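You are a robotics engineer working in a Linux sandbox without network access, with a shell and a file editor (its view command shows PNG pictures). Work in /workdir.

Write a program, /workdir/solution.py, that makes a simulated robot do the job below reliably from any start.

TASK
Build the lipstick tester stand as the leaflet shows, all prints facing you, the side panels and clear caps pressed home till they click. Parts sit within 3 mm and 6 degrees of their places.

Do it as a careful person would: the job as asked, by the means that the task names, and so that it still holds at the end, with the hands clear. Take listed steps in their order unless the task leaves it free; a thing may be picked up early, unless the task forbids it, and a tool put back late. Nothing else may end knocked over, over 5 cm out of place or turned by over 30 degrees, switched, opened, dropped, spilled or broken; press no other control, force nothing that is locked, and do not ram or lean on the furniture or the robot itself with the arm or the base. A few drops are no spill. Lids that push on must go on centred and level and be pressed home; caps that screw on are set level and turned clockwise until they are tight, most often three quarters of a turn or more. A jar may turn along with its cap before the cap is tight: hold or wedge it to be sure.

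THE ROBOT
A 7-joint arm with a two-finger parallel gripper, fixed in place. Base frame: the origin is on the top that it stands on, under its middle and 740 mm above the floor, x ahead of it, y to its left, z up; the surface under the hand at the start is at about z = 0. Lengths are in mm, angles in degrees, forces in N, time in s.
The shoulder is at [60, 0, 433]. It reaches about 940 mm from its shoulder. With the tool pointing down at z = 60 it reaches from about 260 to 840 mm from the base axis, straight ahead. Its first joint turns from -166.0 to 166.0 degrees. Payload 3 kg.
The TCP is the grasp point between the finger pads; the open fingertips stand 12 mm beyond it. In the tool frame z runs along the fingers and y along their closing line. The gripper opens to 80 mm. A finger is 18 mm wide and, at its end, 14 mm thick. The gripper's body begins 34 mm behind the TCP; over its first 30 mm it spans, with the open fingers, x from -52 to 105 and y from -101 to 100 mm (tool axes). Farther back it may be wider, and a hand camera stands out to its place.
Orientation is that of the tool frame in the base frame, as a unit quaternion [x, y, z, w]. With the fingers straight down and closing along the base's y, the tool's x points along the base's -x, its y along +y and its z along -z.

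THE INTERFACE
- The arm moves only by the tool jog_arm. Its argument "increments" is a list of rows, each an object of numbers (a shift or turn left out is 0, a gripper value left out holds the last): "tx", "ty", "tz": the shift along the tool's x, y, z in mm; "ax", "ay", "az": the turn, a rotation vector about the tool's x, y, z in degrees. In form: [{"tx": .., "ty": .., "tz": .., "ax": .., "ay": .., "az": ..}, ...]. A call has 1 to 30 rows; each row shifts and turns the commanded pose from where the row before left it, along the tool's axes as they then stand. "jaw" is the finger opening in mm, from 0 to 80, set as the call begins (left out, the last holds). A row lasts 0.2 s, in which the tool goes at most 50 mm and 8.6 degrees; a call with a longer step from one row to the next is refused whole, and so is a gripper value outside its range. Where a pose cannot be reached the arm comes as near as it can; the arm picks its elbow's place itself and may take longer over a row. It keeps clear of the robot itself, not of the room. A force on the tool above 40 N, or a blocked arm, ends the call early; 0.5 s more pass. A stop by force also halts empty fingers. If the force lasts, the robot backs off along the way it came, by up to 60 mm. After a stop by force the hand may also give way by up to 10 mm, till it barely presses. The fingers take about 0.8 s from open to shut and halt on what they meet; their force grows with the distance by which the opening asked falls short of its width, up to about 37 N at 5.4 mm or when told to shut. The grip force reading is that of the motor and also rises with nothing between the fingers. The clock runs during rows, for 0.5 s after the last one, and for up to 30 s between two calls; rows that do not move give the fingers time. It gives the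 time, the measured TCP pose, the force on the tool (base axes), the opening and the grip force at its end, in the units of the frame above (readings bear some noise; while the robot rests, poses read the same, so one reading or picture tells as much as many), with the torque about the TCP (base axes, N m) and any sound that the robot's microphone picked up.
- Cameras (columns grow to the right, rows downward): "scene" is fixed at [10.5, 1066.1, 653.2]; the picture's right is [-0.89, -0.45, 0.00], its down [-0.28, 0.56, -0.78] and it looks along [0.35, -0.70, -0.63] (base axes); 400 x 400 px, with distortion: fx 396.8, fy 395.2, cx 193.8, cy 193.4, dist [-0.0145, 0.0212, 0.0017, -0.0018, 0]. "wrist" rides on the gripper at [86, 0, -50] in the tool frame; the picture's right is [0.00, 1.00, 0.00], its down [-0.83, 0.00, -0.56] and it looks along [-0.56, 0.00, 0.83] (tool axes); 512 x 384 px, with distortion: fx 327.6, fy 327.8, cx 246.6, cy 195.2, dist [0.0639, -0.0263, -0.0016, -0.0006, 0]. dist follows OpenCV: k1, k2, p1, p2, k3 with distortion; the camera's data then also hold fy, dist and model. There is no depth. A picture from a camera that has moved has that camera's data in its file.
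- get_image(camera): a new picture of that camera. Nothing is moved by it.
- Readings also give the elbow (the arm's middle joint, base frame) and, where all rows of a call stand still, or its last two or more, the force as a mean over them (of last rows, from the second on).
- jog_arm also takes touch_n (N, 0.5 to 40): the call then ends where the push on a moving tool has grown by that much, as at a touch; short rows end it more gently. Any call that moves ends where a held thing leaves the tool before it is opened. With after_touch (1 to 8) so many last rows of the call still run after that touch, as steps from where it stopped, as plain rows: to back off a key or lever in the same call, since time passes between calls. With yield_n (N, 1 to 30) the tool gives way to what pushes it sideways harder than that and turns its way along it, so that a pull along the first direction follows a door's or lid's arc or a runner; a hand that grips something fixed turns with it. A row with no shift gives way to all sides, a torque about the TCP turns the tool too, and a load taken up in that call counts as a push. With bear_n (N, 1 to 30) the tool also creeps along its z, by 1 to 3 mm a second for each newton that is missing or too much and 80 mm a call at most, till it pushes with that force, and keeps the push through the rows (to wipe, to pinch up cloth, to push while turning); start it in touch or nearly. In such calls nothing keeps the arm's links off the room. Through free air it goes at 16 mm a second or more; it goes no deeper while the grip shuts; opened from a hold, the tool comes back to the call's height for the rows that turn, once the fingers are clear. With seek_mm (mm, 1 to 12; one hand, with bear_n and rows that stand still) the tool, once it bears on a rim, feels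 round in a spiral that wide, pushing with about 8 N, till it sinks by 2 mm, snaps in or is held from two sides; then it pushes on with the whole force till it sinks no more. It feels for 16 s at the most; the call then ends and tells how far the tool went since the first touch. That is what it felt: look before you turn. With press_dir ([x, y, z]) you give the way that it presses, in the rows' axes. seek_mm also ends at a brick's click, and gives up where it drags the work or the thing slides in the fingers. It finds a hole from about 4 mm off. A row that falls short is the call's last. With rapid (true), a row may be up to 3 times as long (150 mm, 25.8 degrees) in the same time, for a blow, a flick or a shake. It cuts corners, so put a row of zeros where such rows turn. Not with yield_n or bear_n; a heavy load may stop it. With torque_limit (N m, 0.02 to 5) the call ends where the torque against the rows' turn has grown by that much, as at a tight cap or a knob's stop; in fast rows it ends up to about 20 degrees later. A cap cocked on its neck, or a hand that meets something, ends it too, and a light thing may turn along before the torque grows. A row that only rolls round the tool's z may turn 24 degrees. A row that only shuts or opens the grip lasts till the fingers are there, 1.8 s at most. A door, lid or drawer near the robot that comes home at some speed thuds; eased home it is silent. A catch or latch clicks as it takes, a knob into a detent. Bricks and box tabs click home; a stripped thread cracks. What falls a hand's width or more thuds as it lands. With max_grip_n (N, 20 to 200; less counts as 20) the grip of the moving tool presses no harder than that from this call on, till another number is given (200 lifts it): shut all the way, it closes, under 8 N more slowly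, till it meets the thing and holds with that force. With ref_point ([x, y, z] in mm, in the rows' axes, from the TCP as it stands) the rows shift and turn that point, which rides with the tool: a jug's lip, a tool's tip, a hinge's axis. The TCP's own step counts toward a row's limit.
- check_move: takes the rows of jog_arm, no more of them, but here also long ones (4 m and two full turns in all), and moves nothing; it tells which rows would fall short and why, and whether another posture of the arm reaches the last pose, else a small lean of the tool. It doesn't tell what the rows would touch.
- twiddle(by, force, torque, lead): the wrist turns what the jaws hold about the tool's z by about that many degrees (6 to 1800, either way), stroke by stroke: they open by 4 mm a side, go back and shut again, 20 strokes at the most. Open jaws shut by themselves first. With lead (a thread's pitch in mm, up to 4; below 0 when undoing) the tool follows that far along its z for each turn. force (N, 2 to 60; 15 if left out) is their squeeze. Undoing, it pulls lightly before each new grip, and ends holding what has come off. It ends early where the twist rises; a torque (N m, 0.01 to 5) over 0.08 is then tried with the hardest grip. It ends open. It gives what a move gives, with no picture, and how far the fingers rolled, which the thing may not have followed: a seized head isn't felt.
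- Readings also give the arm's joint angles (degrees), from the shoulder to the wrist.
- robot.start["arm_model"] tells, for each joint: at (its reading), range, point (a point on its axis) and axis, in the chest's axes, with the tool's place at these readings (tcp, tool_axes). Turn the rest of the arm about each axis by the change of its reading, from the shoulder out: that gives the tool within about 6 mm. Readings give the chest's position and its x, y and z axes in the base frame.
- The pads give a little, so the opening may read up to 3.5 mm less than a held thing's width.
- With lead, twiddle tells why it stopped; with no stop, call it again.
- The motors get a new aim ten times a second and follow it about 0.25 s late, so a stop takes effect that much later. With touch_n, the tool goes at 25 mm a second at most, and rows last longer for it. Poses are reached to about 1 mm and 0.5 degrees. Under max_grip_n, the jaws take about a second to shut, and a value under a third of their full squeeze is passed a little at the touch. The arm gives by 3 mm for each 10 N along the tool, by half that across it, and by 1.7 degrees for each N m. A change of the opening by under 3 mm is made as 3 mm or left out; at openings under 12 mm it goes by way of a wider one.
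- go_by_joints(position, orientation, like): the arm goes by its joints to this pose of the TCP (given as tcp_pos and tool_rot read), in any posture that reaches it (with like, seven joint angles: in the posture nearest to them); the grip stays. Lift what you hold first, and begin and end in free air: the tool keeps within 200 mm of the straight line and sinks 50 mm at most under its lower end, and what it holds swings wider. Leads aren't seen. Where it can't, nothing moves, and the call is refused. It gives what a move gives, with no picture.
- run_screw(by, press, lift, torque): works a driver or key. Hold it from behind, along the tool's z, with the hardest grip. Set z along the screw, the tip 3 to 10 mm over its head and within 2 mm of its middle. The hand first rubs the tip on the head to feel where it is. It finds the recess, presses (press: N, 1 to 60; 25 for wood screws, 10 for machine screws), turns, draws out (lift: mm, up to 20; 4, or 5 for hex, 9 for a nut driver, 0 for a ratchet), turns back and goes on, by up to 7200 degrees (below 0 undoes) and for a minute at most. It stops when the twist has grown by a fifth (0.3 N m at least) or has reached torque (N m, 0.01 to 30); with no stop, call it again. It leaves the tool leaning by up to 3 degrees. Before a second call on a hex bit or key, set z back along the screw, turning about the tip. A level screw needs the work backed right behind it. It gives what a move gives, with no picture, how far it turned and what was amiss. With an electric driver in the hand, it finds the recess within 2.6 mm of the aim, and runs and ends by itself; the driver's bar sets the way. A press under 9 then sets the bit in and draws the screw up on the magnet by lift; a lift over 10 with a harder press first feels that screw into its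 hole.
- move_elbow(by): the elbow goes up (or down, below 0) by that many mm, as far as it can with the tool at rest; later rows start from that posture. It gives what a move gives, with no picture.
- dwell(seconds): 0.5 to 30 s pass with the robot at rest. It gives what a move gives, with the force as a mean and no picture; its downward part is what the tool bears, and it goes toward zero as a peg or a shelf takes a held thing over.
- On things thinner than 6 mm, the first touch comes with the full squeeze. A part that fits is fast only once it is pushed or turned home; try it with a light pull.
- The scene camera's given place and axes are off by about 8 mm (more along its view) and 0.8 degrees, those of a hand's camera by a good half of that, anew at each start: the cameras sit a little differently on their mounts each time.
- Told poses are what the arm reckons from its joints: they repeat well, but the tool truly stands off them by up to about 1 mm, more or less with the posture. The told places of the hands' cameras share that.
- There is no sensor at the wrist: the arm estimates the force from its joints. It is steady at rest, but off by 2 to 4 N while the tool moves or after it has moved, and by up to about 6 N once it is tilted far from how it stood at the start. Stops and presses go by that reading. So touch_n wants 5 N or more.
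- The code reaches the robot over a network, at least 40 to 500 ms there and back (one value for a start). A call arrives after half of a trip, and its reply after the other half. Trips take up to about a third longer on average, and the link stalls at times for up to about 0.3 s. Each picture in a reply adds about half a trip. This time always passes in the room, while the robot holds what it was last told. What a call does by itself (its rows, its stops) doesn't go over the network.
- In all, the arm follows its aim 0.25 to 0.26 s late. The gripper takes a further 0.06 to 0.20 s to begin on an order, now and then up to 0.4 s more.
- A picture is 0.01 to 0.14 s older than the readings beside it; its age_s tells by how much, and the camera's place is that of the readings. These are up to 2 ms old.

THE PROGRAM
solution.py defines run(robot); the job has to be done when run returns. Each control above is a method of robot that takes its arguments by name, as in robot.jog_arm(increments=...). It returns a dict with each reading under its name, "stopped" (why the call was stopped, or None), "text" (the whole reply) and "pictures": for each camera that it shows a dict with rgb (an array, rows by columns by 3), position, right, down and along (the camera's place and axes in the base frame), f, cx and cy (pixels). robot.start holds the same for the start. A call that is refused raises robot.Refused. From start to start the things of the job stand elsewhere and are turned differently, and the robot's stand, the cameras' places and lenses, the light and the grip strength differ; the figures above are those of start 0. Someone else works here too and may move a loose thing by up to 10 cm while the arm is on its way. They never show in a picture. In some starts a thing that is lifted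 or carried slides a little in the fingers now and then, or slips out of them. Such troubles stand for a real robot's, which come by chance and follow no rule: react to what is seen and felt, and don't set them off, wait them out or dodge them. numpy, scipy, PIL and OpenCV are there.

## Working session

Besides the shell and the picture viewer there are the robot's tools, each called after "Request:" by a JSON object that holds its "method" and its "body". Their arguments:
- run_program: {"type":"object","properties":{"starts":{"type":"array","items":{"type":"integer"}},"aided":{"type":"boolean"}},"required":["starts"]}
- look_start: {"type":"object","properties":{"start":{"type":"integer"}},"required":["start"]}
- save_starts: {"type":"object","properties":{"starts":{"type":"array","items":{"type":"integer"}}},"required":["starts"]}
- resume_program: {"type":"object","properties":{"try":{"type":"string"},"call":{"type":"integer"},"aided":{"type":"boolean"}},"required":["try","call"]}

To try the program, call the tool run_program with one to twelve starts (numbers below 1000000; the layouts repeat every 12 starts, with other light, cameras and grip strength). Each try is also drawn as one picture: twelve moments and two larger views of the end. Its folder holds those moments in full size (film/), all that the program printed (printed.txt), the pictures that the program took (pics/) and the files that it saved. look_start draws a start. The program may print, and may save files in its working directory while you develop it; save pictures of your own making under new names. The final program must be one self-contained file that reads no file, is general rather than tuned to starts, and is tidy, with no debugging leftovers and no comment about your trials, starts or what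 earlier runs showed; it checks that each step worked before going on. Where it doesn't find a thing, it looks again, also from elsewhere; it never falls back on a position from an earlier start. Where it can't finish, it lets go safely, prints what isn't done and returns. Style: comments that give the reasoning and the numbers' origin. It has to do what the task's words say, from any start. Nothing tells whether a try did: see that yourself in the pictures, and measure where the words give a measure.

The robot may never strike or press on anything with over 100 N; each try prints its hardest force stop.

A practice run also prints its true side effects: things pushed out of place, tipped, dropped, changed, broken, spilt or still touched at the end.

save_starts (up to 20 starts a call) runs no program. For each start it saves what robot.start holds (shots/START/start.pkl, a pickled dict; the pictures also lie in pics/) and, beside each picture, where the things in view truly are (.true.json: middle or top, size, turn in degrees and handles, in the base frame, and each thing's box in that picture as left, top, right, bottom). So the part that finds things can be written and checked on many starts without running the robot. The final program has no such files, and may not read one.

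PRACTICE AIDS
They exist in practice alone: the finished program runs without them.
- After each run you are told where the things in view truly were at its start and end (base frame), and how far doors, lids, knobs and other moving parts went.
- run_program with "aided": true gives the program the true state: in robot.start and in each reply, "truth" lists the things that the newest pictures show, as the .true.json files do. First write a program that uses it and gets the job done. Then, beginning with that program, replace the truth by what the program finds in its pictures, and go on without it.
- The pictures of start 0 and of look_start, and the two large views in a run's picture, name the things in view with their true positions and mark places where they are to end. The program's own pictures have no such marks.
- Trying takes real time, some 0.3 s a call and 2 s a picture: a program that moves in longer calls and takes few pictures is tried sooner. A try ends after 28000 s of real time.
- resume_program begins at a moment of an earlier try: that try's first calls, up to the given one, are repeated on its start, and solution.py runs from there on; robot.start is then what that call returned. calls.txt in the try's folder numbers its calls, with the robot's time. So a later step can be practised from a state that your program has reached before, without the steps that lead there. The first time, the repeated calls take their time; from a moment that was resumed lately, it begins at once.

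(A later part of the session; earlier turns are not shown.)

```bash
cd /workdir && cat src/f_job.py
```

```text
# ------------------------------------------------------------------- the job

# pose: in the plinth's frame; depth: from the rim to home; rise: where the way in begins.
Seat = namedtuple('Seat', 'kind pose depth rise')
# The leaflet's steps, with the places measured on the plinth, panels and bars.
# The white bar goes first, as the grey one would be in the hand's way.
HOLES = [shift(x - 28.5, y, z) for y, z in ((16.5, 74.5), (-39.5, 38.5)) for x in (-54, 0, 54)]
LIPSTICKS = [Seat(shade, hole, 13.5, 35) for shade, hole in zip(SHADES, HOLES)]
STEPS = [
    [Seat('panel', shift(x, -12, 8), 12, 35) for x in (-123.5, 66.5)],
    [Seat('white', shift(-28.5, -39.5, 34), 22, 45)],
    [Seat('grey', shift(-28.5, 16.5, 70), 22, 45)],
    LIPSTICKS[:3],
    LIPSTICKS[3:],
    [Seat('cap', raised(hole, 35.5), 21, 55) for hole in HOLES],
    [Seat('pot', shift(111.5, -26.5, 10), 10, 30)],
    [Seat('card', shift(-28.5, 60, 6), 14, 34)],
]
CLICKING = ('panel', 'cap')


class Job:
    def __init__(self, robot):
        self.arm = Arm(robot)
        self.scout = Scout(self.arm)
        self.planner = Planner(self.arm, self.scout)
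        self.origin = None  # where the held thing was taken from

    def loose(self, kind=None):
        return [t for t in self.arm.things if t.kind in KIT and t.kind != 'tray' and not t.seat
                and kind in (None, t.kind)]

    def fitted(self, seat):
        return next((t for t in self.arm.things if t.seat is seat), None)

    def pose_of(self, seat):
        return self.scout.plinth.pose @ seat.pose

    def hosts(self, seat):
        """The lipstick that a cap goes over, which is no obstacle to the fingers round the cap."""
        return [t for t in self.arm.things if seat.kind == 'cap' and t.seat and t.kind in SHADES
                and norm(t.seat.pose[:2, 3] - seat.pose[:2, 3]) < 1]

    # ---- single moves

    def pick(self, thing, way, views):
        """Go near, see that the thing is still there, and take it. The opening
        then has to be its width, less the 3.5 mm that the pads may give."""
        arm, before, middle, (_, grasp, stance) = self.arm, thing.pose, thing.middle(), way
        arm.jaws(stance.opening)
        arm.travel(stance.start, stance.q)
        view = self.scout.snap()
        if len(outline(thing, view, arm.bodies())[0]) > 30:
            if self.scout.refine(thing, [view]) < FOUND or norm(thing.middle() - middle) > 7:
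                thing.pose = before
                if not thing.steady:
                    raise Lost(thing)
            elif thing.askew or thing.kind in ('panel', 'card'):  # one view says too little of these
                self.scout.refine(thing, views + [view])
        goal = thing.pose @ inv(before) @ stance.pose
        arm.line(goal @ shift(z=-45))
        arm.jog(goal, step=5, touch_n=9)
        if arm.is_at(goal, 2.5):
            arm.jaws(0, max_grip_n=20 if thing.kind == 'cap' else 200)  # a cap's wall is thin
        if not (arm.is_at(goal, 4) and max(grasp.width - 3.5, 1) < arm.width < grasp.width + grasp.slack + 1.5):
            arm.jaws(stance.opening)
            arm.line(goal @ shift(z=-55))
            raise Lost(thing)
        arm.held, arm.hold, arm.grip, self.origin = thing, hold_of(grasp), arm.width, goal @ inv(grasp.pose)
        arm.line(raised(goal, 20), step=15)

    def hover(self, target, rise, but=()):
        """Carry the load to above its target. Gives the stance."""
        arm = self.arm
        stance = self.planner.stances(arm.held, [target], [Grasp(inv(arm.hold), arm.grip, 0)], rise, but)[0][0]
        if stance.pose is None:
            raise NoWay('there is no room to set it down')
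        arm.travel(stance.start, stance.q)
        return stance

    def bear(self, force, **options):
        self.arm.jog(self.arm.aim, bear_n=force, press_dir=(-self.arm.pose[2, :3]).tolist(), **options)

    def press_till_click(self, forces=(23, 30)):
        """Caps click at 12 to 18 N and panels under 25 N; the force reading may be 4 N off.
        One push is always given, since a cap can click a millimetre short of home."""
        for force in forces:
            self.bear(force, still=8)
            if self.arm.clicked:
                break

    def settle_card(self, goal):
        """Let go bolt upright, the card would topple, kick its foot across the slot and
        lean by 3 degrees. So rock it forward between loose fingers, which levers its foot
        to the back wall, and then rest it against that wall at about 1 degree. The push
        for that is right to a millimetre only, so a new try makes it longer or shorter."""
        arm, back = self.arm, self.scout.plinth.pose[:3, 1]
        push, here = (1.8, 2.5, 3.3)[arm.held.mishaps % 3], raised(goal, (arm.pose - goal)[2, 3])
        arm.jaws(6)
        arm.jog([shift(*-7 * back) @ here, shift(*push * back) @ here], step=1.5)

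    def feel_in(self, goal, depth):
        """Lower the load till it touches, then ease it in: first by a push, which
        the chamfers guide, then by a spiral. Gives how high it stays, and if it is in.
        A load that has slid in the fingers touches early and stays high, but sinks as far."""
        arm = self.arm
        arm.jog(raised(goal, -6), step=2.5, touch_n=5)
        gap = first = (arm.pose - goal)[2, 3]
        for options in (dict(still=8), dict(still=2, seek_mm=3)):
            if max(2.5, first - depth + 2.5) < gap < depth + 14 and depth:
                self.bear(12, **options)
                gap = (arm.pose - goal)[2, 3]
        return gap, -5 < gap < max(depth - 4.5, first - 0.6 * depth)

    def let_go(self, pose, opening, rise):
        arm = self.arm
        thing, arm.held = arm.held, None
        thing.pose, thing.views = pose, []
        arm.jaws(opening)
        arm.line(raised(arm.pose, rise), step=15)

    def set_down(self, rest):
        thing, stance = self.arm.held, self.hover(rest, 35)
        slotted = thing.kind in ('panel', 'card') and rest[2, 2] > 0.99  # back into the rack
        self.feel_in(stance.pose, (26 - rest[2, 3]) * slotted)
        thing.margin = 1.0
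        self.let_go(rest, stance.opening, 35)
        if thing.round and 0.1 < abs(rest[2, 2]) < 0.9:  # it tips over, and may roll
            raise Lost(thing)

    def stand_is_there(self, view):
        """False if the picture shows the stand's place, but no more edges within 2 mm of it than chance gives."""
        found = []
        for thing in self.arm.things:
            if thing is self.scout.plinth or (thing.seat and thing.kind != 'cap'):
                points, *edges = outline(thing, view, self.arm.bodies() + [self.arm.held])
                if len(points):
                    offsets, trust = find_edges(view, *edges, 4)
                    depths = norm(apply(thing.pose, points) - view.eye())
                    found += list(trust * (np.abs(offsets) * depths / view.focal[0] < 2))
        return len(found) < 60 or np.mean(found) > 0.15

    def fit_in(self, thing, seat, askew):
        """Note a part as being in its seat."""
        thing.seat, thing.pose, thing.home, thing.askew = seat, self.pose_of(seat), seat.kind not in CLICKING, askew

    def insert(self, seat):
        """Put the load into its seat, measuring the stand anew after a miss."""
        arm, thing = self.arm, self.arm.held
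        for attempt in range(3):
            if attempt:
                self.scout.check_stand()
            stance = self.hover(self.pose_of(seat), seat.rise, self.hosts(seat))
            if attempt or self.stand_is_there(self.scout.snap()):
                arm.clicked = False
                gap, inside = self.feel_in(stance.pose, seat.depth)
                if inside:
                    if seat.kind == 'panel':
                        self.press_till_click()
                    elif seat.kind == 'cap':  # from 20 N on it slides in the fingers
                        self.press_till_click((16, 20))
                    elif seat.kind == 'card':
                        self.settle_card(stance.pose)
                    self.fit_in(thing, seat, gap > 2.5)
                    self.let_go(thing.pose, stance.opening, seat.rise)
                    thing.home |= arm.clicked
                    return
                arm.line(stance.start, step=10)
                if attempt and seat.kind == 'cap' and gap > 35:
                    if gap < 44:  # its lid meets the lipstick's tip at 41 mm; another cap would stop it at 46
                        over = inv(thing.pose) @ flipped(thing)
                        arm.hold, self.origin = arm.hold @ over, self.origin @ over
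                    break
        thing.sure = False
        raise Trouble('it does not go in')

    def deliver(self, seat):
        """Insert the load. If it slips out right over its seat, it has most likely fallen in."""
        arm = self.arm
        try:
            self.insert(seat)
        except Lost as lost:
            over = (self.pose_of(seat) @ inv(arm.hold))[:2, 3]
            if max(norm(place[:2] - over) for place in lost.places) > 4:
                raise
            self.fit_in(lost.thing, seat, True)
            arm.line(raised(arm.pose, 20), step=15)

    def press(self, thing):
        """Press a part home with the shut fingertips, till it clicks."""
        arm = self.arm
        top = apply(thing.pose, [0, 6, 62] if thing.kind == 'panel' else [0, 0, thing.height])
        tools = np.array([shift(*top + tip_depth(lean) * Z) @ hand_down(yaw, lean)
                          for lean in (0, 10, -10) for yaw in range(0, 360, 15)])
        q, cost = arm.kin.postures(raised(tools, 20))
        room = arm.hand_room(tools, 0, [thing, *self.hosts(thing.seat)])
        free = (room > 2) & (room_around(apply(raised(tools, 6), fingers(0)), [thing]) > 3)  # a panel has a post
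        cost += np.where(free, -room / 10, np.inf) + 3 * (tools[:, 2, 2] > -0.999) + np.abs(q - arm.q).max(1) / 90
        k = np.argmin(cost)
        if not np.isfinite(cost[k]):
            raise Trouble('there is no room to press')
        arm.travel(raised(tools[k], 35))
        arm.jaws(0, max_grip_n=20)
        arm.clicked = False
        arm.jog(raised(tools[k], -3), step=2.5, touch_n=5)
        met = arm.reply['stopped'] and -1.5 < (arm.pose - tools[k])[2, 3] < thing.seat.depth
        if met:
            self.press_till_click()
        gap = (arm.pose - tools[k])[2, 3]
        arm.line(raised(tools[k], 35))
        thing.home = arm.clicked
        if not (arm.clicked or met and gap < 3):
            raise Lost(thing)

    def feel_for_cap(self, seat):
        """A clear cap that has fallen on to a lipstick is hard to see, but it stands 5 mm over the tip."""
        self.scout.check_stand()
        cap = Thing('cap', shift())
        self.fit_in(cap, seat, True)
        with suppress(Lost):
            self.press(cap)
            self.arm.things.append(cap)

    @staticmethod
    def sits(thing, target):
        """If a thing is within the task's 3 mm and 6 degrees of a pose. Only the card
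        has the play to come near that, so it leaves 0.5 mm for the camera's error."""
        miss = untwist(inv(target) @ thing.pose)
        return (norm(thing.middle() - apply(target, thing.height / 2 * Z)) < (2.5 if thing.kind == 'card' else 3)
                and (angle(thing.pose[:3, 2], Z) if thing.round else norm(miss[3:])) < 6)

    def verify(self, thing):
        """See that a part sits in its seat. A click is proof enough; if not
        even its height was felt, it takes two views to tell."""
        views = []
        for _ in range(3):
            views.append(self.scout.check_stand(thing, views))
            seen = Thing(thing.kind, thing.pose)
            seen.askew, seen.seat = thing.askew, thing.seat
            share = fit(seen, views, self.arm.bodies([thing]), *self.scout.leeway(seen))
            if (thing.home and thing.kind in CLICKING
                    or share > FOUND and self.sits(seen, thing.pose) and len(views) > thing.askew):
                thing.askew = False
                return
        if share < 0.3:
            raise Lost(thing)
        thing.seat, thing.home, thing.pose, thing.askew = None, False, seen.pose, True
        raise Trouble(f'the {thing.kind} does not sit well')

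    # ---- whole parts

    def move_aside(self, thing):
        """Move a part to a free place in front of the stand."""
        seat = next(s for step in STEPS for s in step if s.kind == thing.kind and not self.fitted(s))
        views = self.scout.inspect(thing)
        way, rest = self.planner.plan(thing, self.pose_of(seat), seat.rise, self.hosts(seat), -np.inf)
        self.pick(thing, way, views)
        self.set_down(rest)

    def is_barred(self, thing):
        """If the parts that are fitted before this one would keep the hand from it."""
        last = next(k for k, step in enumerate(STEPS) if any(seat.kind == thing.kind for seat in step))
        built, others = [Thing(s.kind, self.pose_of(s), 3) for step in STEPS[:last + 1] for s in step], self.loose()
        self.arm.things += built
        barred = self.planner.ease(thing, others)
        del self.arm.things[-len(built):]
        return barred > 12 and barred > self.planner.ease(thing, others) + 2

    def clear_back(self):
        """Move forward, while there is room, the parts that the stand would bar the hand from."""
        for _ in range(3):
            for thing in self.loose():
                if thing.round and not thing.cleared and thing in self.arm.things:
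                    thing.cleared = not self.is_barred(thing) or self.attempt(self.move_aside, thing)
                    if not thing.cleared and thing in self.arm.things:
                        self.make_room(thing)

    def make_room(self, thing):
        """Move a neighbour that keeps the hand from a part."""
        near = [t for t in self.loose() if t.round and t is not thing and thing.distance(t.middle()) < 140]
        near.sort(key=lambda t: (self.planner.ease(thing, [t]), thing.distance(t.middle())))
        return any(self.attempt(self.move_aside, other) for other in near[:3])

    def choose(self, seat):
        """The part for a seat: one that has fallen there, else the nearest of those
        that gave least trouble. Anything else that lies on the seat is moved first."""
        while not self.loose(seat.kind):
            self.scout.find_again(seat.kind, [])
        way_in = apply(self.pose_of(seat), Thing(seat.kind, shift()).skin(5))
        there = [t for t in self.loose() if t.distance(np.vstack([way_in, way_in + seat.rise * Z])).min() < 2]
        thing = min(self.loose(seat.kind), key=lambda t: (t not in there, t.mishaps, norm(t.middle())))
        for other in there:
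            if other is not thing:
                self.move_aside(other)
        return thing

    def mount(self, seat, again):
        """Bring one part to its seat, if need be by way of the table, and make it fast."""
        if again and seat.kind == 'cap' and not self.fitted(seat):
            self.feel_for_cap(seat)
        thing = self.fitted(seat)
        if not thing:
            thing = self.choose(seat)
            thing.mishaps += 1
            for limit in (9, 25, np.inf):
                views = self.scout.inspect(thing)
                target = self.pose_of(seat)
                if self.sits(thing, target):  # it was only lost from sight
                    self.fit_in(thing, seat, True)
                    break
                try:
                    way, rest = self.planner.plan(thing, target, seat.rise, self.hosts(seat), limit)
                except NoWay:
                    if thing.mishaps > 1:
                        self.make_room(thing)
                    raise
                self.pick(thing, way, views)
                if rest is target:
                    self.deliver(seat)
                    break
                self.set_down(rest)
        if not thing.home:
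            self.press(thing)
        if seat.kind != 'cap' or not thing.home:
            self.verify(thing)

    def recover(self, lost):
        """Find a lost thing at once, for till then it is an unknown obstacle."""
        old, arm = lost.thing, self.arm
        arm.jog(raised(arm.pose, 3))  # a drop may be told only now, and would end the next move
        new = self.scout.find_again(old.kind, lost.places)
        new.mishaps, new.steady = old.mishaps, norm(new.middle() - old.middle()) < 4

    def attempt(self, action, *arguments):
        """Do something; if it goes wrong, get the hand free and find what is lost. Gives if it worked."""
        arm = self.arm
        try:
            action(*arguments)
            return True
        except Lost as lost:
            print(f'Looking again: {lost}.')
            arm.things.remove(lost.thing)
            self.attempt(self.recover, lost)
        except (Trouble, arm.robot.Refused, ValueError, IndexError) as trouble:  # the last two from empty pictures
            print(f'Trying again: {trouble}.')
            if arm.held and action not in (self.set_down, self.give_up_load):
                if not self.attempt(self.set_down, self.origin) and arm.held:
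                    self.attempt(self.give_up_load)
        return False

    def give_up_load(self):
        """Lower the load on to whatever is under it, and open."""
        arm, thing = self.arm, self.arm.held
        arm.jog(raised(arm.pose, 15 - arm.pose[2, 3]), step=5, touch_n=6)
        self.let_go(arm.pose @ arm.hold, arm.grip + 12, 40)
        raise Lost(thing)

    def build(self):
        """Take the steps in order, each only once the one before is done. Gives the seats that stay empty."""
        if not any(self.attempt(self.scout.survey) for _ in range(3)):
            return [seat for step in STEPS for seat in step]
        for step in STEPS:
            self.clear_back()
            todo = list(step)
            for again in range(10):
                todo = [seat for seat in todo if not self.attempt(self.mount, seat, again)]
            if todo:
                break
        return [seat for step in STEPS for seat in step if not (self.fitted(seat) and self.fitted(seat).home)]


def run(robot):
    job = Job(robot)
    left = job.build()
    if job.scout.plinth:
        job.attempt(job.scout.stand_back)
    print('Not done: ' + ', '.join(seat.kind for seat in left) if left else 'The stand is built.')
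```

```bash
cd /workdir && cat src/e_scout.py
```

```text
# ------------------------------------------------------------------- looking

SUPPORTS = ('plinth', 'tray', 'rack')
FACING = {'cap': cap_facing, 'white': bar_facing, 'grey': bar_facing, 'panel': panel_facing}
# The kit; big things come first, since what they cover is left out of later searches.
KIT = ('card', 'panel', 'panel', 'tray', 'white', 'grey', 'pot', 'peony', 'coral', 'ruby', 'violet', 'cocoa', 'sand',
       *['cap'] * 6)
FOUND = 0.16  # share of an outline: true ones get 0.25 to 0.75, chance fits about 0.1


class Scout:
    """Takes the pictures, and keeps the arm's list of things true."""

    def __init__(self, arm):
        self.arm, self.random = arm, arm.random
        self.camera = Camera(arm.robot.start['pictures']['wrist'], arm.pose)
        self.plinth = None
        self.table = np.zeros((0, 2), np.float32)  # the corners of the wood seen so far
        self.ghosts = []  # what was taken for a part, but wasn't there at a close look

    def snap(self):
        return View(self.arm.robot.get_image(camera='wrist')['pictures']['wrist'], self.camera, self.arm.width)

    def look(self, target, distance, tilts=(0, 25), sides=None, subject=None, unlike=()):
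        """Picture a point from about `distance`, tilted from the vertical within
        `tilts`, from one of the headings `sides`. Of many such places the easiest
        is taken that shows the subject and differs from the views `unlike`."""
        arm, draw = self.arm, self.random.uniform
        for slack in (0, 1, 2):
            count = 120
            side = draw(0, 360, count) if sides is None else self.random.choice(sides, count)
            side = side + draw(-15, 15, count) * (1 + slack)
            tilt = draw(tilts[0] - 8 * slack, tilts[1] + 8 * slack, count)
            roll, far = self.random.normal(0, 40 + 30 * slack, count), draw(1, 1.3 + 0.3 * slack, count)
            cameras = np.array([shift(*target) @ hand_down(s + 180, t) @ turn('z', r + 90) @ shift(z=-distance * f)
                                for s, t, r, f in zip(side, tilt, roll, far)])
            tools, eyes = cameras @ inv(self.camera.in_tool), cameras[:, :3, 3]
            q, cost = arm.kin.postures(tools)
            cost += 8 * (far - 1) + np.abs(q - arm.q).max(1) / 60
            for view in unlike:
                cost += 6 * np.exp(-(norm(eyes - view.eye()) / (0.6 * distance)) ** 2)
            best = [k for k in np.argsort(cost)[:30] if np.isfinite(cost[k])]
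            if best:
                best = [k for k, room in zip(best, arm.path_room(q[best])) if room > 20][:12]
            for k in sorted(best, key=lambda k: cost[k] + 15 * self.hidden(subject, eyes[k]))[:2]:
                try:
                    arm.travel(tools[k], q[k])
                except NoWay:
                    continue
                return self.snap()
        raise NoWay('there is no place to look from')

    def hidden(self, thing, eye):
        """The share of a thing that others hide from a point."""
        if thing is None:
            return 0.0
        points = apply(thing.pose, thing.skin(max(thing.solids[0].half) / 1.5))
        nearest = np.min([t.hit(eye, unit(points - eye))[0] for t in self.arm.bodies([thing])], axis=0)
        return np.mean(nearest < norm(points - eye) - 2)

    def spread_table(self, views):
        """Add the wood in the views to the table's outline."""
        cells = np.stack(np.meshgrid(*[np.arange(-1100, 1100, 8.0)] * 2, [0]), -1)[:, :, 0]
        wood = np.max([sample(v.likeness('wood') * v.clear, v.project(cells)) for v in views], axis=0) > 0.3
        wood = cv2.morphologyEx(wood.astype(np.uint8), cv2.MORPH_OPEN, np.ones((7, 7))) > 0
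        corners = np.vstack([self.table, cells[wood][:, :2].astype(np.float32)])
        self.table = cv2.convexHull(corners)[:, 0] if len(corners) else corners

    def learn_table(self, views):
        """Take the table's colour and outline afresh from the views."""
        self.camera.wood, self.table = wood_colour(views), self.table[:0]
        self.spread_table(views)

    def inland(self, points):
        """How far points are inside the table's outline."""
        if len(self.table) < 3:
            return np.full(len(points), -np.inf)
        inward = unit(np.roll(self.table, -1, 0) - self.table)[:, ::-1] * [-1, 1]
        return np.min(points[:, :2] @ inward.T - np.sum(self.table * inward, 1), axis=1)

    def ground(self, points):
        """The height of whatever lies under each point."""
        heights = [t.height * (t.distance(points * (X + Y) + Z) < 0) for t in self.arm.things if t.kind in SUPPORTS]
        return np.max(heights + [np.zeros(len(points))], axis=0)

    def rests(self, kind, fallen):
        """The poses, but for place and heading, in which a thing may stand or have fallen."""
        poses = resting_poses(Thing(kind, shift()))
        usual = {'leaflet': [shift(z=6) @ turn('x', -30)], 'card': [shift(z=4)], 'panel': [shift(z=16)],  # in the rack
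                 'cap': poses[1:] * 3 + [shift(), shift(z=5)]}  # or in a hole of the tray
        if not fallen:
            return np.array(usual.get(kind, [shift()]))
        levels = [0, 0] + [t.height for t in self.arm.things if t.kind in SUPPORTS]
        return np.array([raised(pose, level) for pose in poses for level in levels] + usual.get(kind, []))

    def leeway(self, thing):
        """The directions in which a thing's pose is open, and the frame that they are in."""
        if thing.kind == 'card' and not thing.askew:  # it may lean a little about its foot
            return np.array([1, 0.3, 0, 3, 0, 0.3] if thing.seat else [4, 4, 0, 1, 0, 4]), thing.pose
        spins = not thing.round or abs(thing.pose[2, 2]) < 0.9
        return np.array([4, 4, 4, 6, 6, 6] if thing.askew else [4, 4, 0, 0, 0, 6 * spins]), shift(*thing.middle())

    def refine(self, thing, views):
        return fit(thing, views, self.arm.bodies(), *self.leeway(thing))

    def search(self, kind, views, rests, fallen=False, askew=False, near=None):
        """The likeliest thing of a kind that is not yet known, and the share of its outline.
        It is rated by outline and colour. True ones rate 0.06 to 3; among the
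        many poses of a fallen thing, some rate up to 0.035 by chance."""
        known, solid = self.arm.bodies(), [t for t in self.arm.obstacles() if t.kind != 'unseen']
        ghosts = [t for t in self.ghosts if t.kind == kind]
        matcher = Matcher(kind, views, [t for t in known if t.kind not in SUPPORTS] + ghosts)
        corners = matcher.thing.skin(1e3)

        def possible(poses):
            middles = apply(poses, Z[None] * matcher.thing.height / 2)[:, 0]
            good = (self.inland(middles) > -25 * fallen) & (room_around(middles[:, None], solid) > 1)
            if self.plinth:  # the kit's patch, and the 10 cm that a thing may be moved
                good &= (np.abs(apply(inv(self.plinth.pose), middles)[:, :2] - [-40, -90]) < [500, 420]).all(1)
            if near is not None:
                good &= norm((middles - near)[:, :2]) < 150
            lowest = apply(poses, corners)[..., 2].min(1)  # the rack holds a panel 16 mm up
            return poses[good & (lowest > -4) & (lowest < np.maximum(self.ground(middles) + 6 + 75 * askew, 17))]

        poses = possible(matcher.guesses(rests, 20000 if askew else 5000, self.random))
        step = 4 + matcher.thing.solids[0].half.max() / 5
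        for count in (40 if askew else 14, 6):
            if len(poses):
                poses = matcher.distinct(poses, matcher.score(poses), count)
            if len(poses):
                poses = possible(matcher.climb(poses, np.array([step, step, step * askew, 20 * askew, 20 * askew, 20]),
                                               self.random))
        if kind == 'tray' and len(poses):  # its holes match as well one row off, or crosswise
            jumps = [shift(25.75 * i, 25.75 * j) @ turn('z', 90 * (i % 2))
                     for i in range(-4, 5) for j in range(-4, 5) if (i + j) % 2 == 0]
            poses = (poses[:, None] @ np.array(jumps)).reshape(-1, 4, 4)
        best, rating, share = None, 0.035 * fallen, 0.0
        supports = [t for t in known if t.kind != 'leaflet']  # its pictures of the parts would seem to lie on it
        for pose in matcher.distinct(poses, matcher.score(poses), 4) if len(poses) else []:
            thing = Thing(kind, pose, 1.0)
            thing.askew = askew
            found = fit(thing, views, known, *self.leeway(thing), reaches=(5, 3, 2, 1.5))
            new, points = found ** 2 * matcher.score(thing.pose[None])[0], apply(thing.pose, thing.skin(8))
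            afloat = askew and min(points[:, 2].min(), room_around(points[None], supports)[0]) > 6
            if new > rating and not afloat:
                best, rating, share = thing, new, found
        return best, share

    def calibrate(self, plinth, views):
        """Fit the camera's seat on its mount (off by some 5 mm and half a degree) along with the plinth."""
        return fit(plinth, views, self.arm.bodies(), [10, 10, 0, 0, 0, 4], plinth.pose,
                   reaches=(10, 8, 6, 4, 3, 2, 1.5, 1.5), slant_leeway=[5, 5, 5, 0.5, 0.5, 0.5])

    def find_plinth(self):
        """Look round from high up, beginning where the hand is. The hand keeps
        to the near side of what it looks at, since there is a wall somewhere beyond."""
        views, self.camera.slant = [], np.eye(4)
        for swing in heading(self.arm.pose[:3, 3]) + np.array([0, 35, -35, 70, -70, 15, -15, 105, -105]):
            views.append(self.look(apply(turn('z', swing), [540, 0, 0]), 470, (5, 20), [swing + 180]))
            self.learn_table(views)
            plinth, share = self.search('plinth', views[-3:], self.rests('plinth', False))
            if share < 0.1:
                continue
            for side in heading(-plinth.middle()) + np.array([-60, 60]):  # glare spoils any single view
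                views.append(self.look(plinth.middle(), 450, (12, 25), [side]))
            self.learn_table(views)
            plinth, _ = self.search('plinth', views[-3:], self.rests('plinth', False))
            # A black thing of another size fits only with the camera far off its mount.
            if plinth and self.calibrate(plinth, views[-3:]) > 0.35 and norm(self.camera.slant[:3, 3]) < 20:
                if plinth.pose[:2, 1] @ plinth.pose[:2, 3] < 0:  # its front is to the robot
                    plinth.pose = flipped(plinth)
                plinth.margin = 0.0
                return plinth, views[-3:]
            self.camera.slant = np.eye(4)
        raise Trouble('the plinth is not to be seen')

    def overview(self, distance=460, jitter=0):
        """Pictures that cover the kit's patch, each part of it from two places or more."""
        places = np.array([(270, 40), (150, -280), (-110, -300), (-330, -240), (-320, 70), (-60, 90)])
        places = places + self.random.uniform(-jitter, jitter, places.shape)
        views = [self.look(apply(self.plinth.pose, [*place, 0]), distance) for place in places]
        self.spread_table(views)
        return views

    def find_tall_things(self, views, wall):
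        """Add the leaflet, the rack with its load, and the keep-outs round the kit's patch."""
        stand, found = self.plinth.pose, []
        for kind in ('leaflet', 'panel', 'panel'):
            found.append(self.find(kind, views) or self.find(kind, self.overview(jitter=90)))
            if not found[-1]:
                raise Trouble(f'the {kind} is not to be seen')
        leaflet, left, right = sorted(found, key=lambda t: (t.kind, t.middle() @ stand[:3, 0]))
        leaflet.margin = 4.0
        # The rack holds the panels 80 mm apart and the card 107 mm behind them.
        # From above the card is a mere line, so look at its front.
        rack = shift(*(left.middle() + right.middle())[:2] / 2) @ turn('z', heading(right.middle() - left.middle()))
        card = Thing('card', rack @ shift(0, 107, 4), 1.0)
        card.views = views
        for side in heading(-rack[:, 1]) + np.array([-25, 25]):
            views.append(self.look(apply(rack, [0, 50, 60]), 400, (25, 40), [side]))
        if abs(norm(right.middle() - left.middle()) - 80) > 8 or self.refine(card, views[-2:]) < FOUND:
            raise Trouble('the card is not to be seen')
        # The table's left edge is square to the heading in which the wood ends soonest.
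        turns = [stand @ turn('z', a) for a in range(165, 196)]
        ends = [((self.table - stand[:2, 3]) @ T[:2, 0]).max() for T in turns]
        edge, foot = turns[np.argmin(ends)], leaflet.pose[:2, 3]
        wall.pose = shift(*foot) @ turn('z', heading(-edge[:, 0])) @ shift(y=185)
        self.arm.things += [card, Thing('rack', rack), Thing('goods', edge @ shift(min(ends) + 60)),
                            Thing('easel', shift(*foot) @ turn('z', heading(leaflet.pose[:, 0])), 5),
                            Thing('sign', stand @ shift(490, 100))]

    def survey(self):
        """Find the plinth, calibrate the camera on it and find all else."""
        unseen = Thing('unseen', shift(z=285))  # the leaflet's top is 270 mm up
        things = self.arm.things = [t for t in self.arm.things if t.kind in ('mount', 'pole', 'column')] + [unseen]
        self.arm.jog(raised(self.arm.pose, max(330 - self.arm.pose[2, 3], 0)))  # the fingertips over it too
        self.plinth = None
        self.plinth, views = self.find_plinth()
        wall = Thing('wall', self.plinth.pose @ shift(y=270))  # it is some 350 mm behind, and a little askew
        things += [self.plinth, wall]
        views += self.overview()
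        self.learn_table(views)
        self.find_tall_things(views, wall)
        unseen.pose = shift(z=105)  # over the panels in their rack
        for side in heading(self.plinth.pose[:, 0]) + np.array([-90, 0, 180]):
            views.append(self.look(self.plinth.middle(), 280, (15, 30), [side], self.plinth))
        self.calibrate(self.plinth, views)
        for thing in things:
            if thing.kind in ('leaflet', 'panel', 'card'):
                self.refresh(thing, views, FOUND)
        for attempt in range(3):
            for kind in dict.fromkeys(KIT):
                while self.missing(kind) and self.find(kind, views, fallen=attempt > 0):
                    pass
            if attempt == 2 or not any(self.missing(kind) for kind in KIT):
                break
            views = self.overview(360, 90)
        things.remove(unseen)

    def missing(self, kind):
        return KIT.count(kind) > sum(t.kind == kind for t in self.arm.things)

    def find(self, kind, views, fallen=False):
        """Add a thing of that kind to the list, if the views show one more."""
        rests = self.rests(kind, fallen)
        thing, share = self.search(kind, views, rests, fallen)
        for tilt in (6, 20, 60) * fallen:  # it may lie on anything, and lean by about so much
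            if share < 0.4:
                tilts = twists(self.random.normal(0, [0, 0, 0, tilt, tilt, 0], (400, 6)))
                poses = tilts @ self.random.choice(rests, 400)
                poses[:, 2, 3] += self.random.uniform(-15, 90, 400)
                leaning, more = self.search(kind, views, poses, fallen, askew=True)
                if more > share * (1 if thing and thing.askew else 1.3):
                    thing, share = leaning, more
        if share < FOUND:
            return None
        thing.views = views
        self.arm.things.append(thing)
        if kind in SHADES:
            thing.suits = shade_suits(thing, views, self.arm.bodies())
            self.share_out_shades()
        return thing

    def share_out_shades(self):
        """Give the loose lipsticks the shades that suit them best in all, no two the same."""
        lipsticks = [t for t in self.arm.things if t.kind in SHADES]
        suits = [100 * (np.array(SHADES) == t.kind) if t.seat else t.suits for t in lipsticks]
        for lipstick, k in zip(lipsticks, linear_sum_assignment(suits, maximize=True)[1]):
            lipstick.take_for(SHADES[k])

    def find_again(self, kind, places):
        """Look for a thing round the places where it was last, then all over the table."""
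        for place in places:
            views = []
            for _ in range(3):
                views.append(self.look(place * (X + Y), 330, (10, 35), unlike=views))
            thing = self.find(kind, views, fallen=True)
            if thing:
                return thing
        for distance in (460, 360):
            thing = self.find(kind, self.overview(distance, 70), fallen=True)
            if thing:
                return thing
        self.ghosts = []
        raise Trouble(f'the {kind} is not to be seen')

    def inspect(self, thing):
        """Measure a loose thing from close by, and find out which way round it is. Gives the views."""
        distance = 170 + 0.9 * thing.solids[0].half.max() + 70 * (thing.kind == 'card')
        tilts, sides = (15, 35), None
        standing = thing.round and abs(thing.pose[2, 2]) > 0.7  # only the touch tells if a cap is on its lid
        asks = thing.kind in FACING and not thing.sure and not standing
        if thing.kind == 'card':
            sides = [heading(-thing.pose[:, 1])]
        elif thing.kind == 'panel' or asks:  # a panel shows its steps, a bar its print, a cap its ends
            axis = thing.pose[:3, {'panel': 0, 'cap': 2}.get(thing.kind, 1)]
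            tilts = (42, 52) if thing.kind == 'cap' else (30, 42)
            sides = [heading(axis), heading(-axis)] if abs(axis[2]) < 0.8 else None
        views, before = [], thing.pose
        for _ in range(4):
            try:
                views.append(self.look(thing.middle(), distance, tilts, sides, thing, views))
            except NoWay:
                self.ghosts.append(thing)  # no part lies where the arm can't even look at it
                raise Lost(thing, []) from None
            if self.refine(thing, views) < FOUND:
                thing.pose = before
                if len(views) > 1:
                    if thing.steady:  # it has been taken for a part twice
                        self.ghosts.append(thing)
                    raise Lost(thing)
                continue
            if asks:
                evidence = sum(FACING[thing.kind](thing, v, self.arm.bodies([thing])) for v in views)
                if abs(evidence) < 0.9 and len(views) < 4:
                    continue
                if evidence < 0:
                    thing.pose = flipped(thing)
                    self.refine(thing, views)
                thing.sure, asks = abs(evidence) > 0.5, False
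            if len(views) >= (3 if thing.askew else 1 if thing.round else 2):
                break
        thing.margin = 0.0
        for other in self.arm.obstacles([thing]):  # the hand will pass close to its neighbours
            if other.margin and other.kind in KIT and other.distance(thing.middle()) < 120:
                self.refresh(other, other.views + views)
        return views

    def refresh(self, thing, views, least=0.35):
        """Take a better pose from the views, if they show that share of the outline."""
        before, old = thing.pose, thing.middle()
        share = self.refine(thing, views)
        if share > least + 0.02 * norm(thing.middle() - old):
            return True
        thing.pose = before
        return False

    def check_stand(self, subject=None, unlike=()):
        """Measure the plinth anew, since it is loose; the fitted parts go along. Gives the view."""
        plinth, views = self.plinth, []
        while len(views) < 5:
            front, before = heading(-plinth.pose[:, 1]), plinth.pose
            target = (plinth.middle() + (subject or plinth).middle()) / 2
            views.append(self.look(target, 290 + 30 * len(views), (15, 35), front + np.array([-30, 0, 30]),
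                                   subject, [*unlike, *views]))
            if self.refresh(plinth, views[-1:], 0.4):
                change = untwist(inv(before) @ plinth.pose)
                if norm(change[:2]) < 1.5:  # within the scatter of single views, so average
                    plinth.pose = before @ twist(change / 2)
            elif len(views) > 1:
                fitted = [t for t in self.arm.things if t.seat or t is plinth]
                self.arm.things = [t for t in self.arm.things if t not in fitted]
                moved, share = self.search('plinth', views, self.rests('plinth', False), near=plinth.middle())
                self.arm.things += fitted
                if share < 0.35:
                    continue
                plinth.pose = moved.pose if moved.pose[:2, 0] @ before[:2, 0] > 0 else flipped(moved)
            else:
                continue
            for thing in self.arm.things:
                if thing.seat:
                    thing.pose = plinth.pose @ thing.seat.pose
            return views[-1]
        raise Trouble('the plinth is not to be seen')

    def stand_back(self):
        """Take the hand well clear of everything, to where it sees the stand's front."""
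        self.look(self.plinth.middle() + 70 * Z, 400, (25, 35), [heading(-self.plinth.pose[:, 1])])
```

```bash
cd /workdir && ls runs/056_start85/pics/*.png | tail -42 | xargs -n1 basename | tr '\n' ' '; sed -n 625,655p runs/056_start85/calls.txt | tr '\n' ';'; cat > sheet2.py <<'EOF'
import sys, glob, os
from PIL import Image, ImageDraw
d=sys.argv[1]; a,b=int(sys.argv[2]),int(sys.argv[3]); cols=int(sys.argv[4]); sc=float(sys.argv[5]) if len(sys.argv)>5 else 1
fs=sorted(glob.glob(d+'/pics/*wrist.png'))[a:b or None]
ims=[]
for w in fs:
    im=Image.open(w).convert('RGB'); im=im.resize((int(im.width*sc),int(im.height*sc))); ImageDraw.Draw(im).text((5,5),os.path.basename(w),fill=(255,0,0))
    ims.append(im)
W,H=ims[0].size
rows=(len(ims)+cols-1)//cols
S=Image.new('RGB',(W*cols,H*rows))
for i,im in enumerate(ims): S.paste(im,((i%cols)*W,(i//cols)*H))
S.save('/tmp/sheet.png')
EOF
python3 sheet2.py runs/056_start85 -35 0 6 0.55
```

```text
642_wrist.png 649_wrist.png 660_wrist.png 670_wrist.png 676_wrist.png 686_wrist.png 697_wrist.png 701_wrist.png 704_wrist.png 707_wrist.png 712_wrist.png 722_wrist.png 726_wrist.png 732_wrist.png 734_wrist.png 739_wrist.png 743_wrist.png 746_wrist.png 749_wrist.png 752_wrist.png 755_wrist.png 758_wrist.png 760_wrist.png 763_wrist.png 767_wrist.png 769_wrist.png 773_wrist.png 778_wrist.png 780_wrist.png 783_wrist.png 786_wrist.png 789_wrist.png 792_wrist.png 794_wrist.png 797_wrist.png 801_wrist.png 804_wrist.png 807_wrist.png 812_wrist.png 820_wrist.png 830_wrist.png 833_wrist.png 625 1028.0 s go_by_joints;626 1029.8 s go_by_joints;627 1031.6 s go_by_joints;628 1033.0 s jog_arm;629 1033.1 s get_image;630 1036.1 s jog_arm;631 1038.5 s jog_arm;632 1040.5 s jog_arm;633 1041.7 s jog_arm;634 1042.5 s jog_arm;635 1043.8 s jog_arm;636 1045.3 s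 go_by_joints;637 1046.7 s go_by_joints;638 1047.5 s jog_arm;639 1047.6 s get_image;640 1050.5 s go_by_joints;641 1052.1 s go_by_joints;642 1052.9 s jog_arm;643 1053.0 s get_image;644 1056.2 s go_by_joints;645 1057.0 s jog_arm;646 1057.1 s get_image;647 1058.8 s go_by_joints;648 1059.5 s jog_arm;649 1059.6 s get_image;650 1061.2 s jog_arm;651 1063.1 s go_by_joints;652 1064.6 s go_by_joints;653 1065.4 s jog_arm;654 1065.5 s get_image;655 1066.5 s jog_arm;
```

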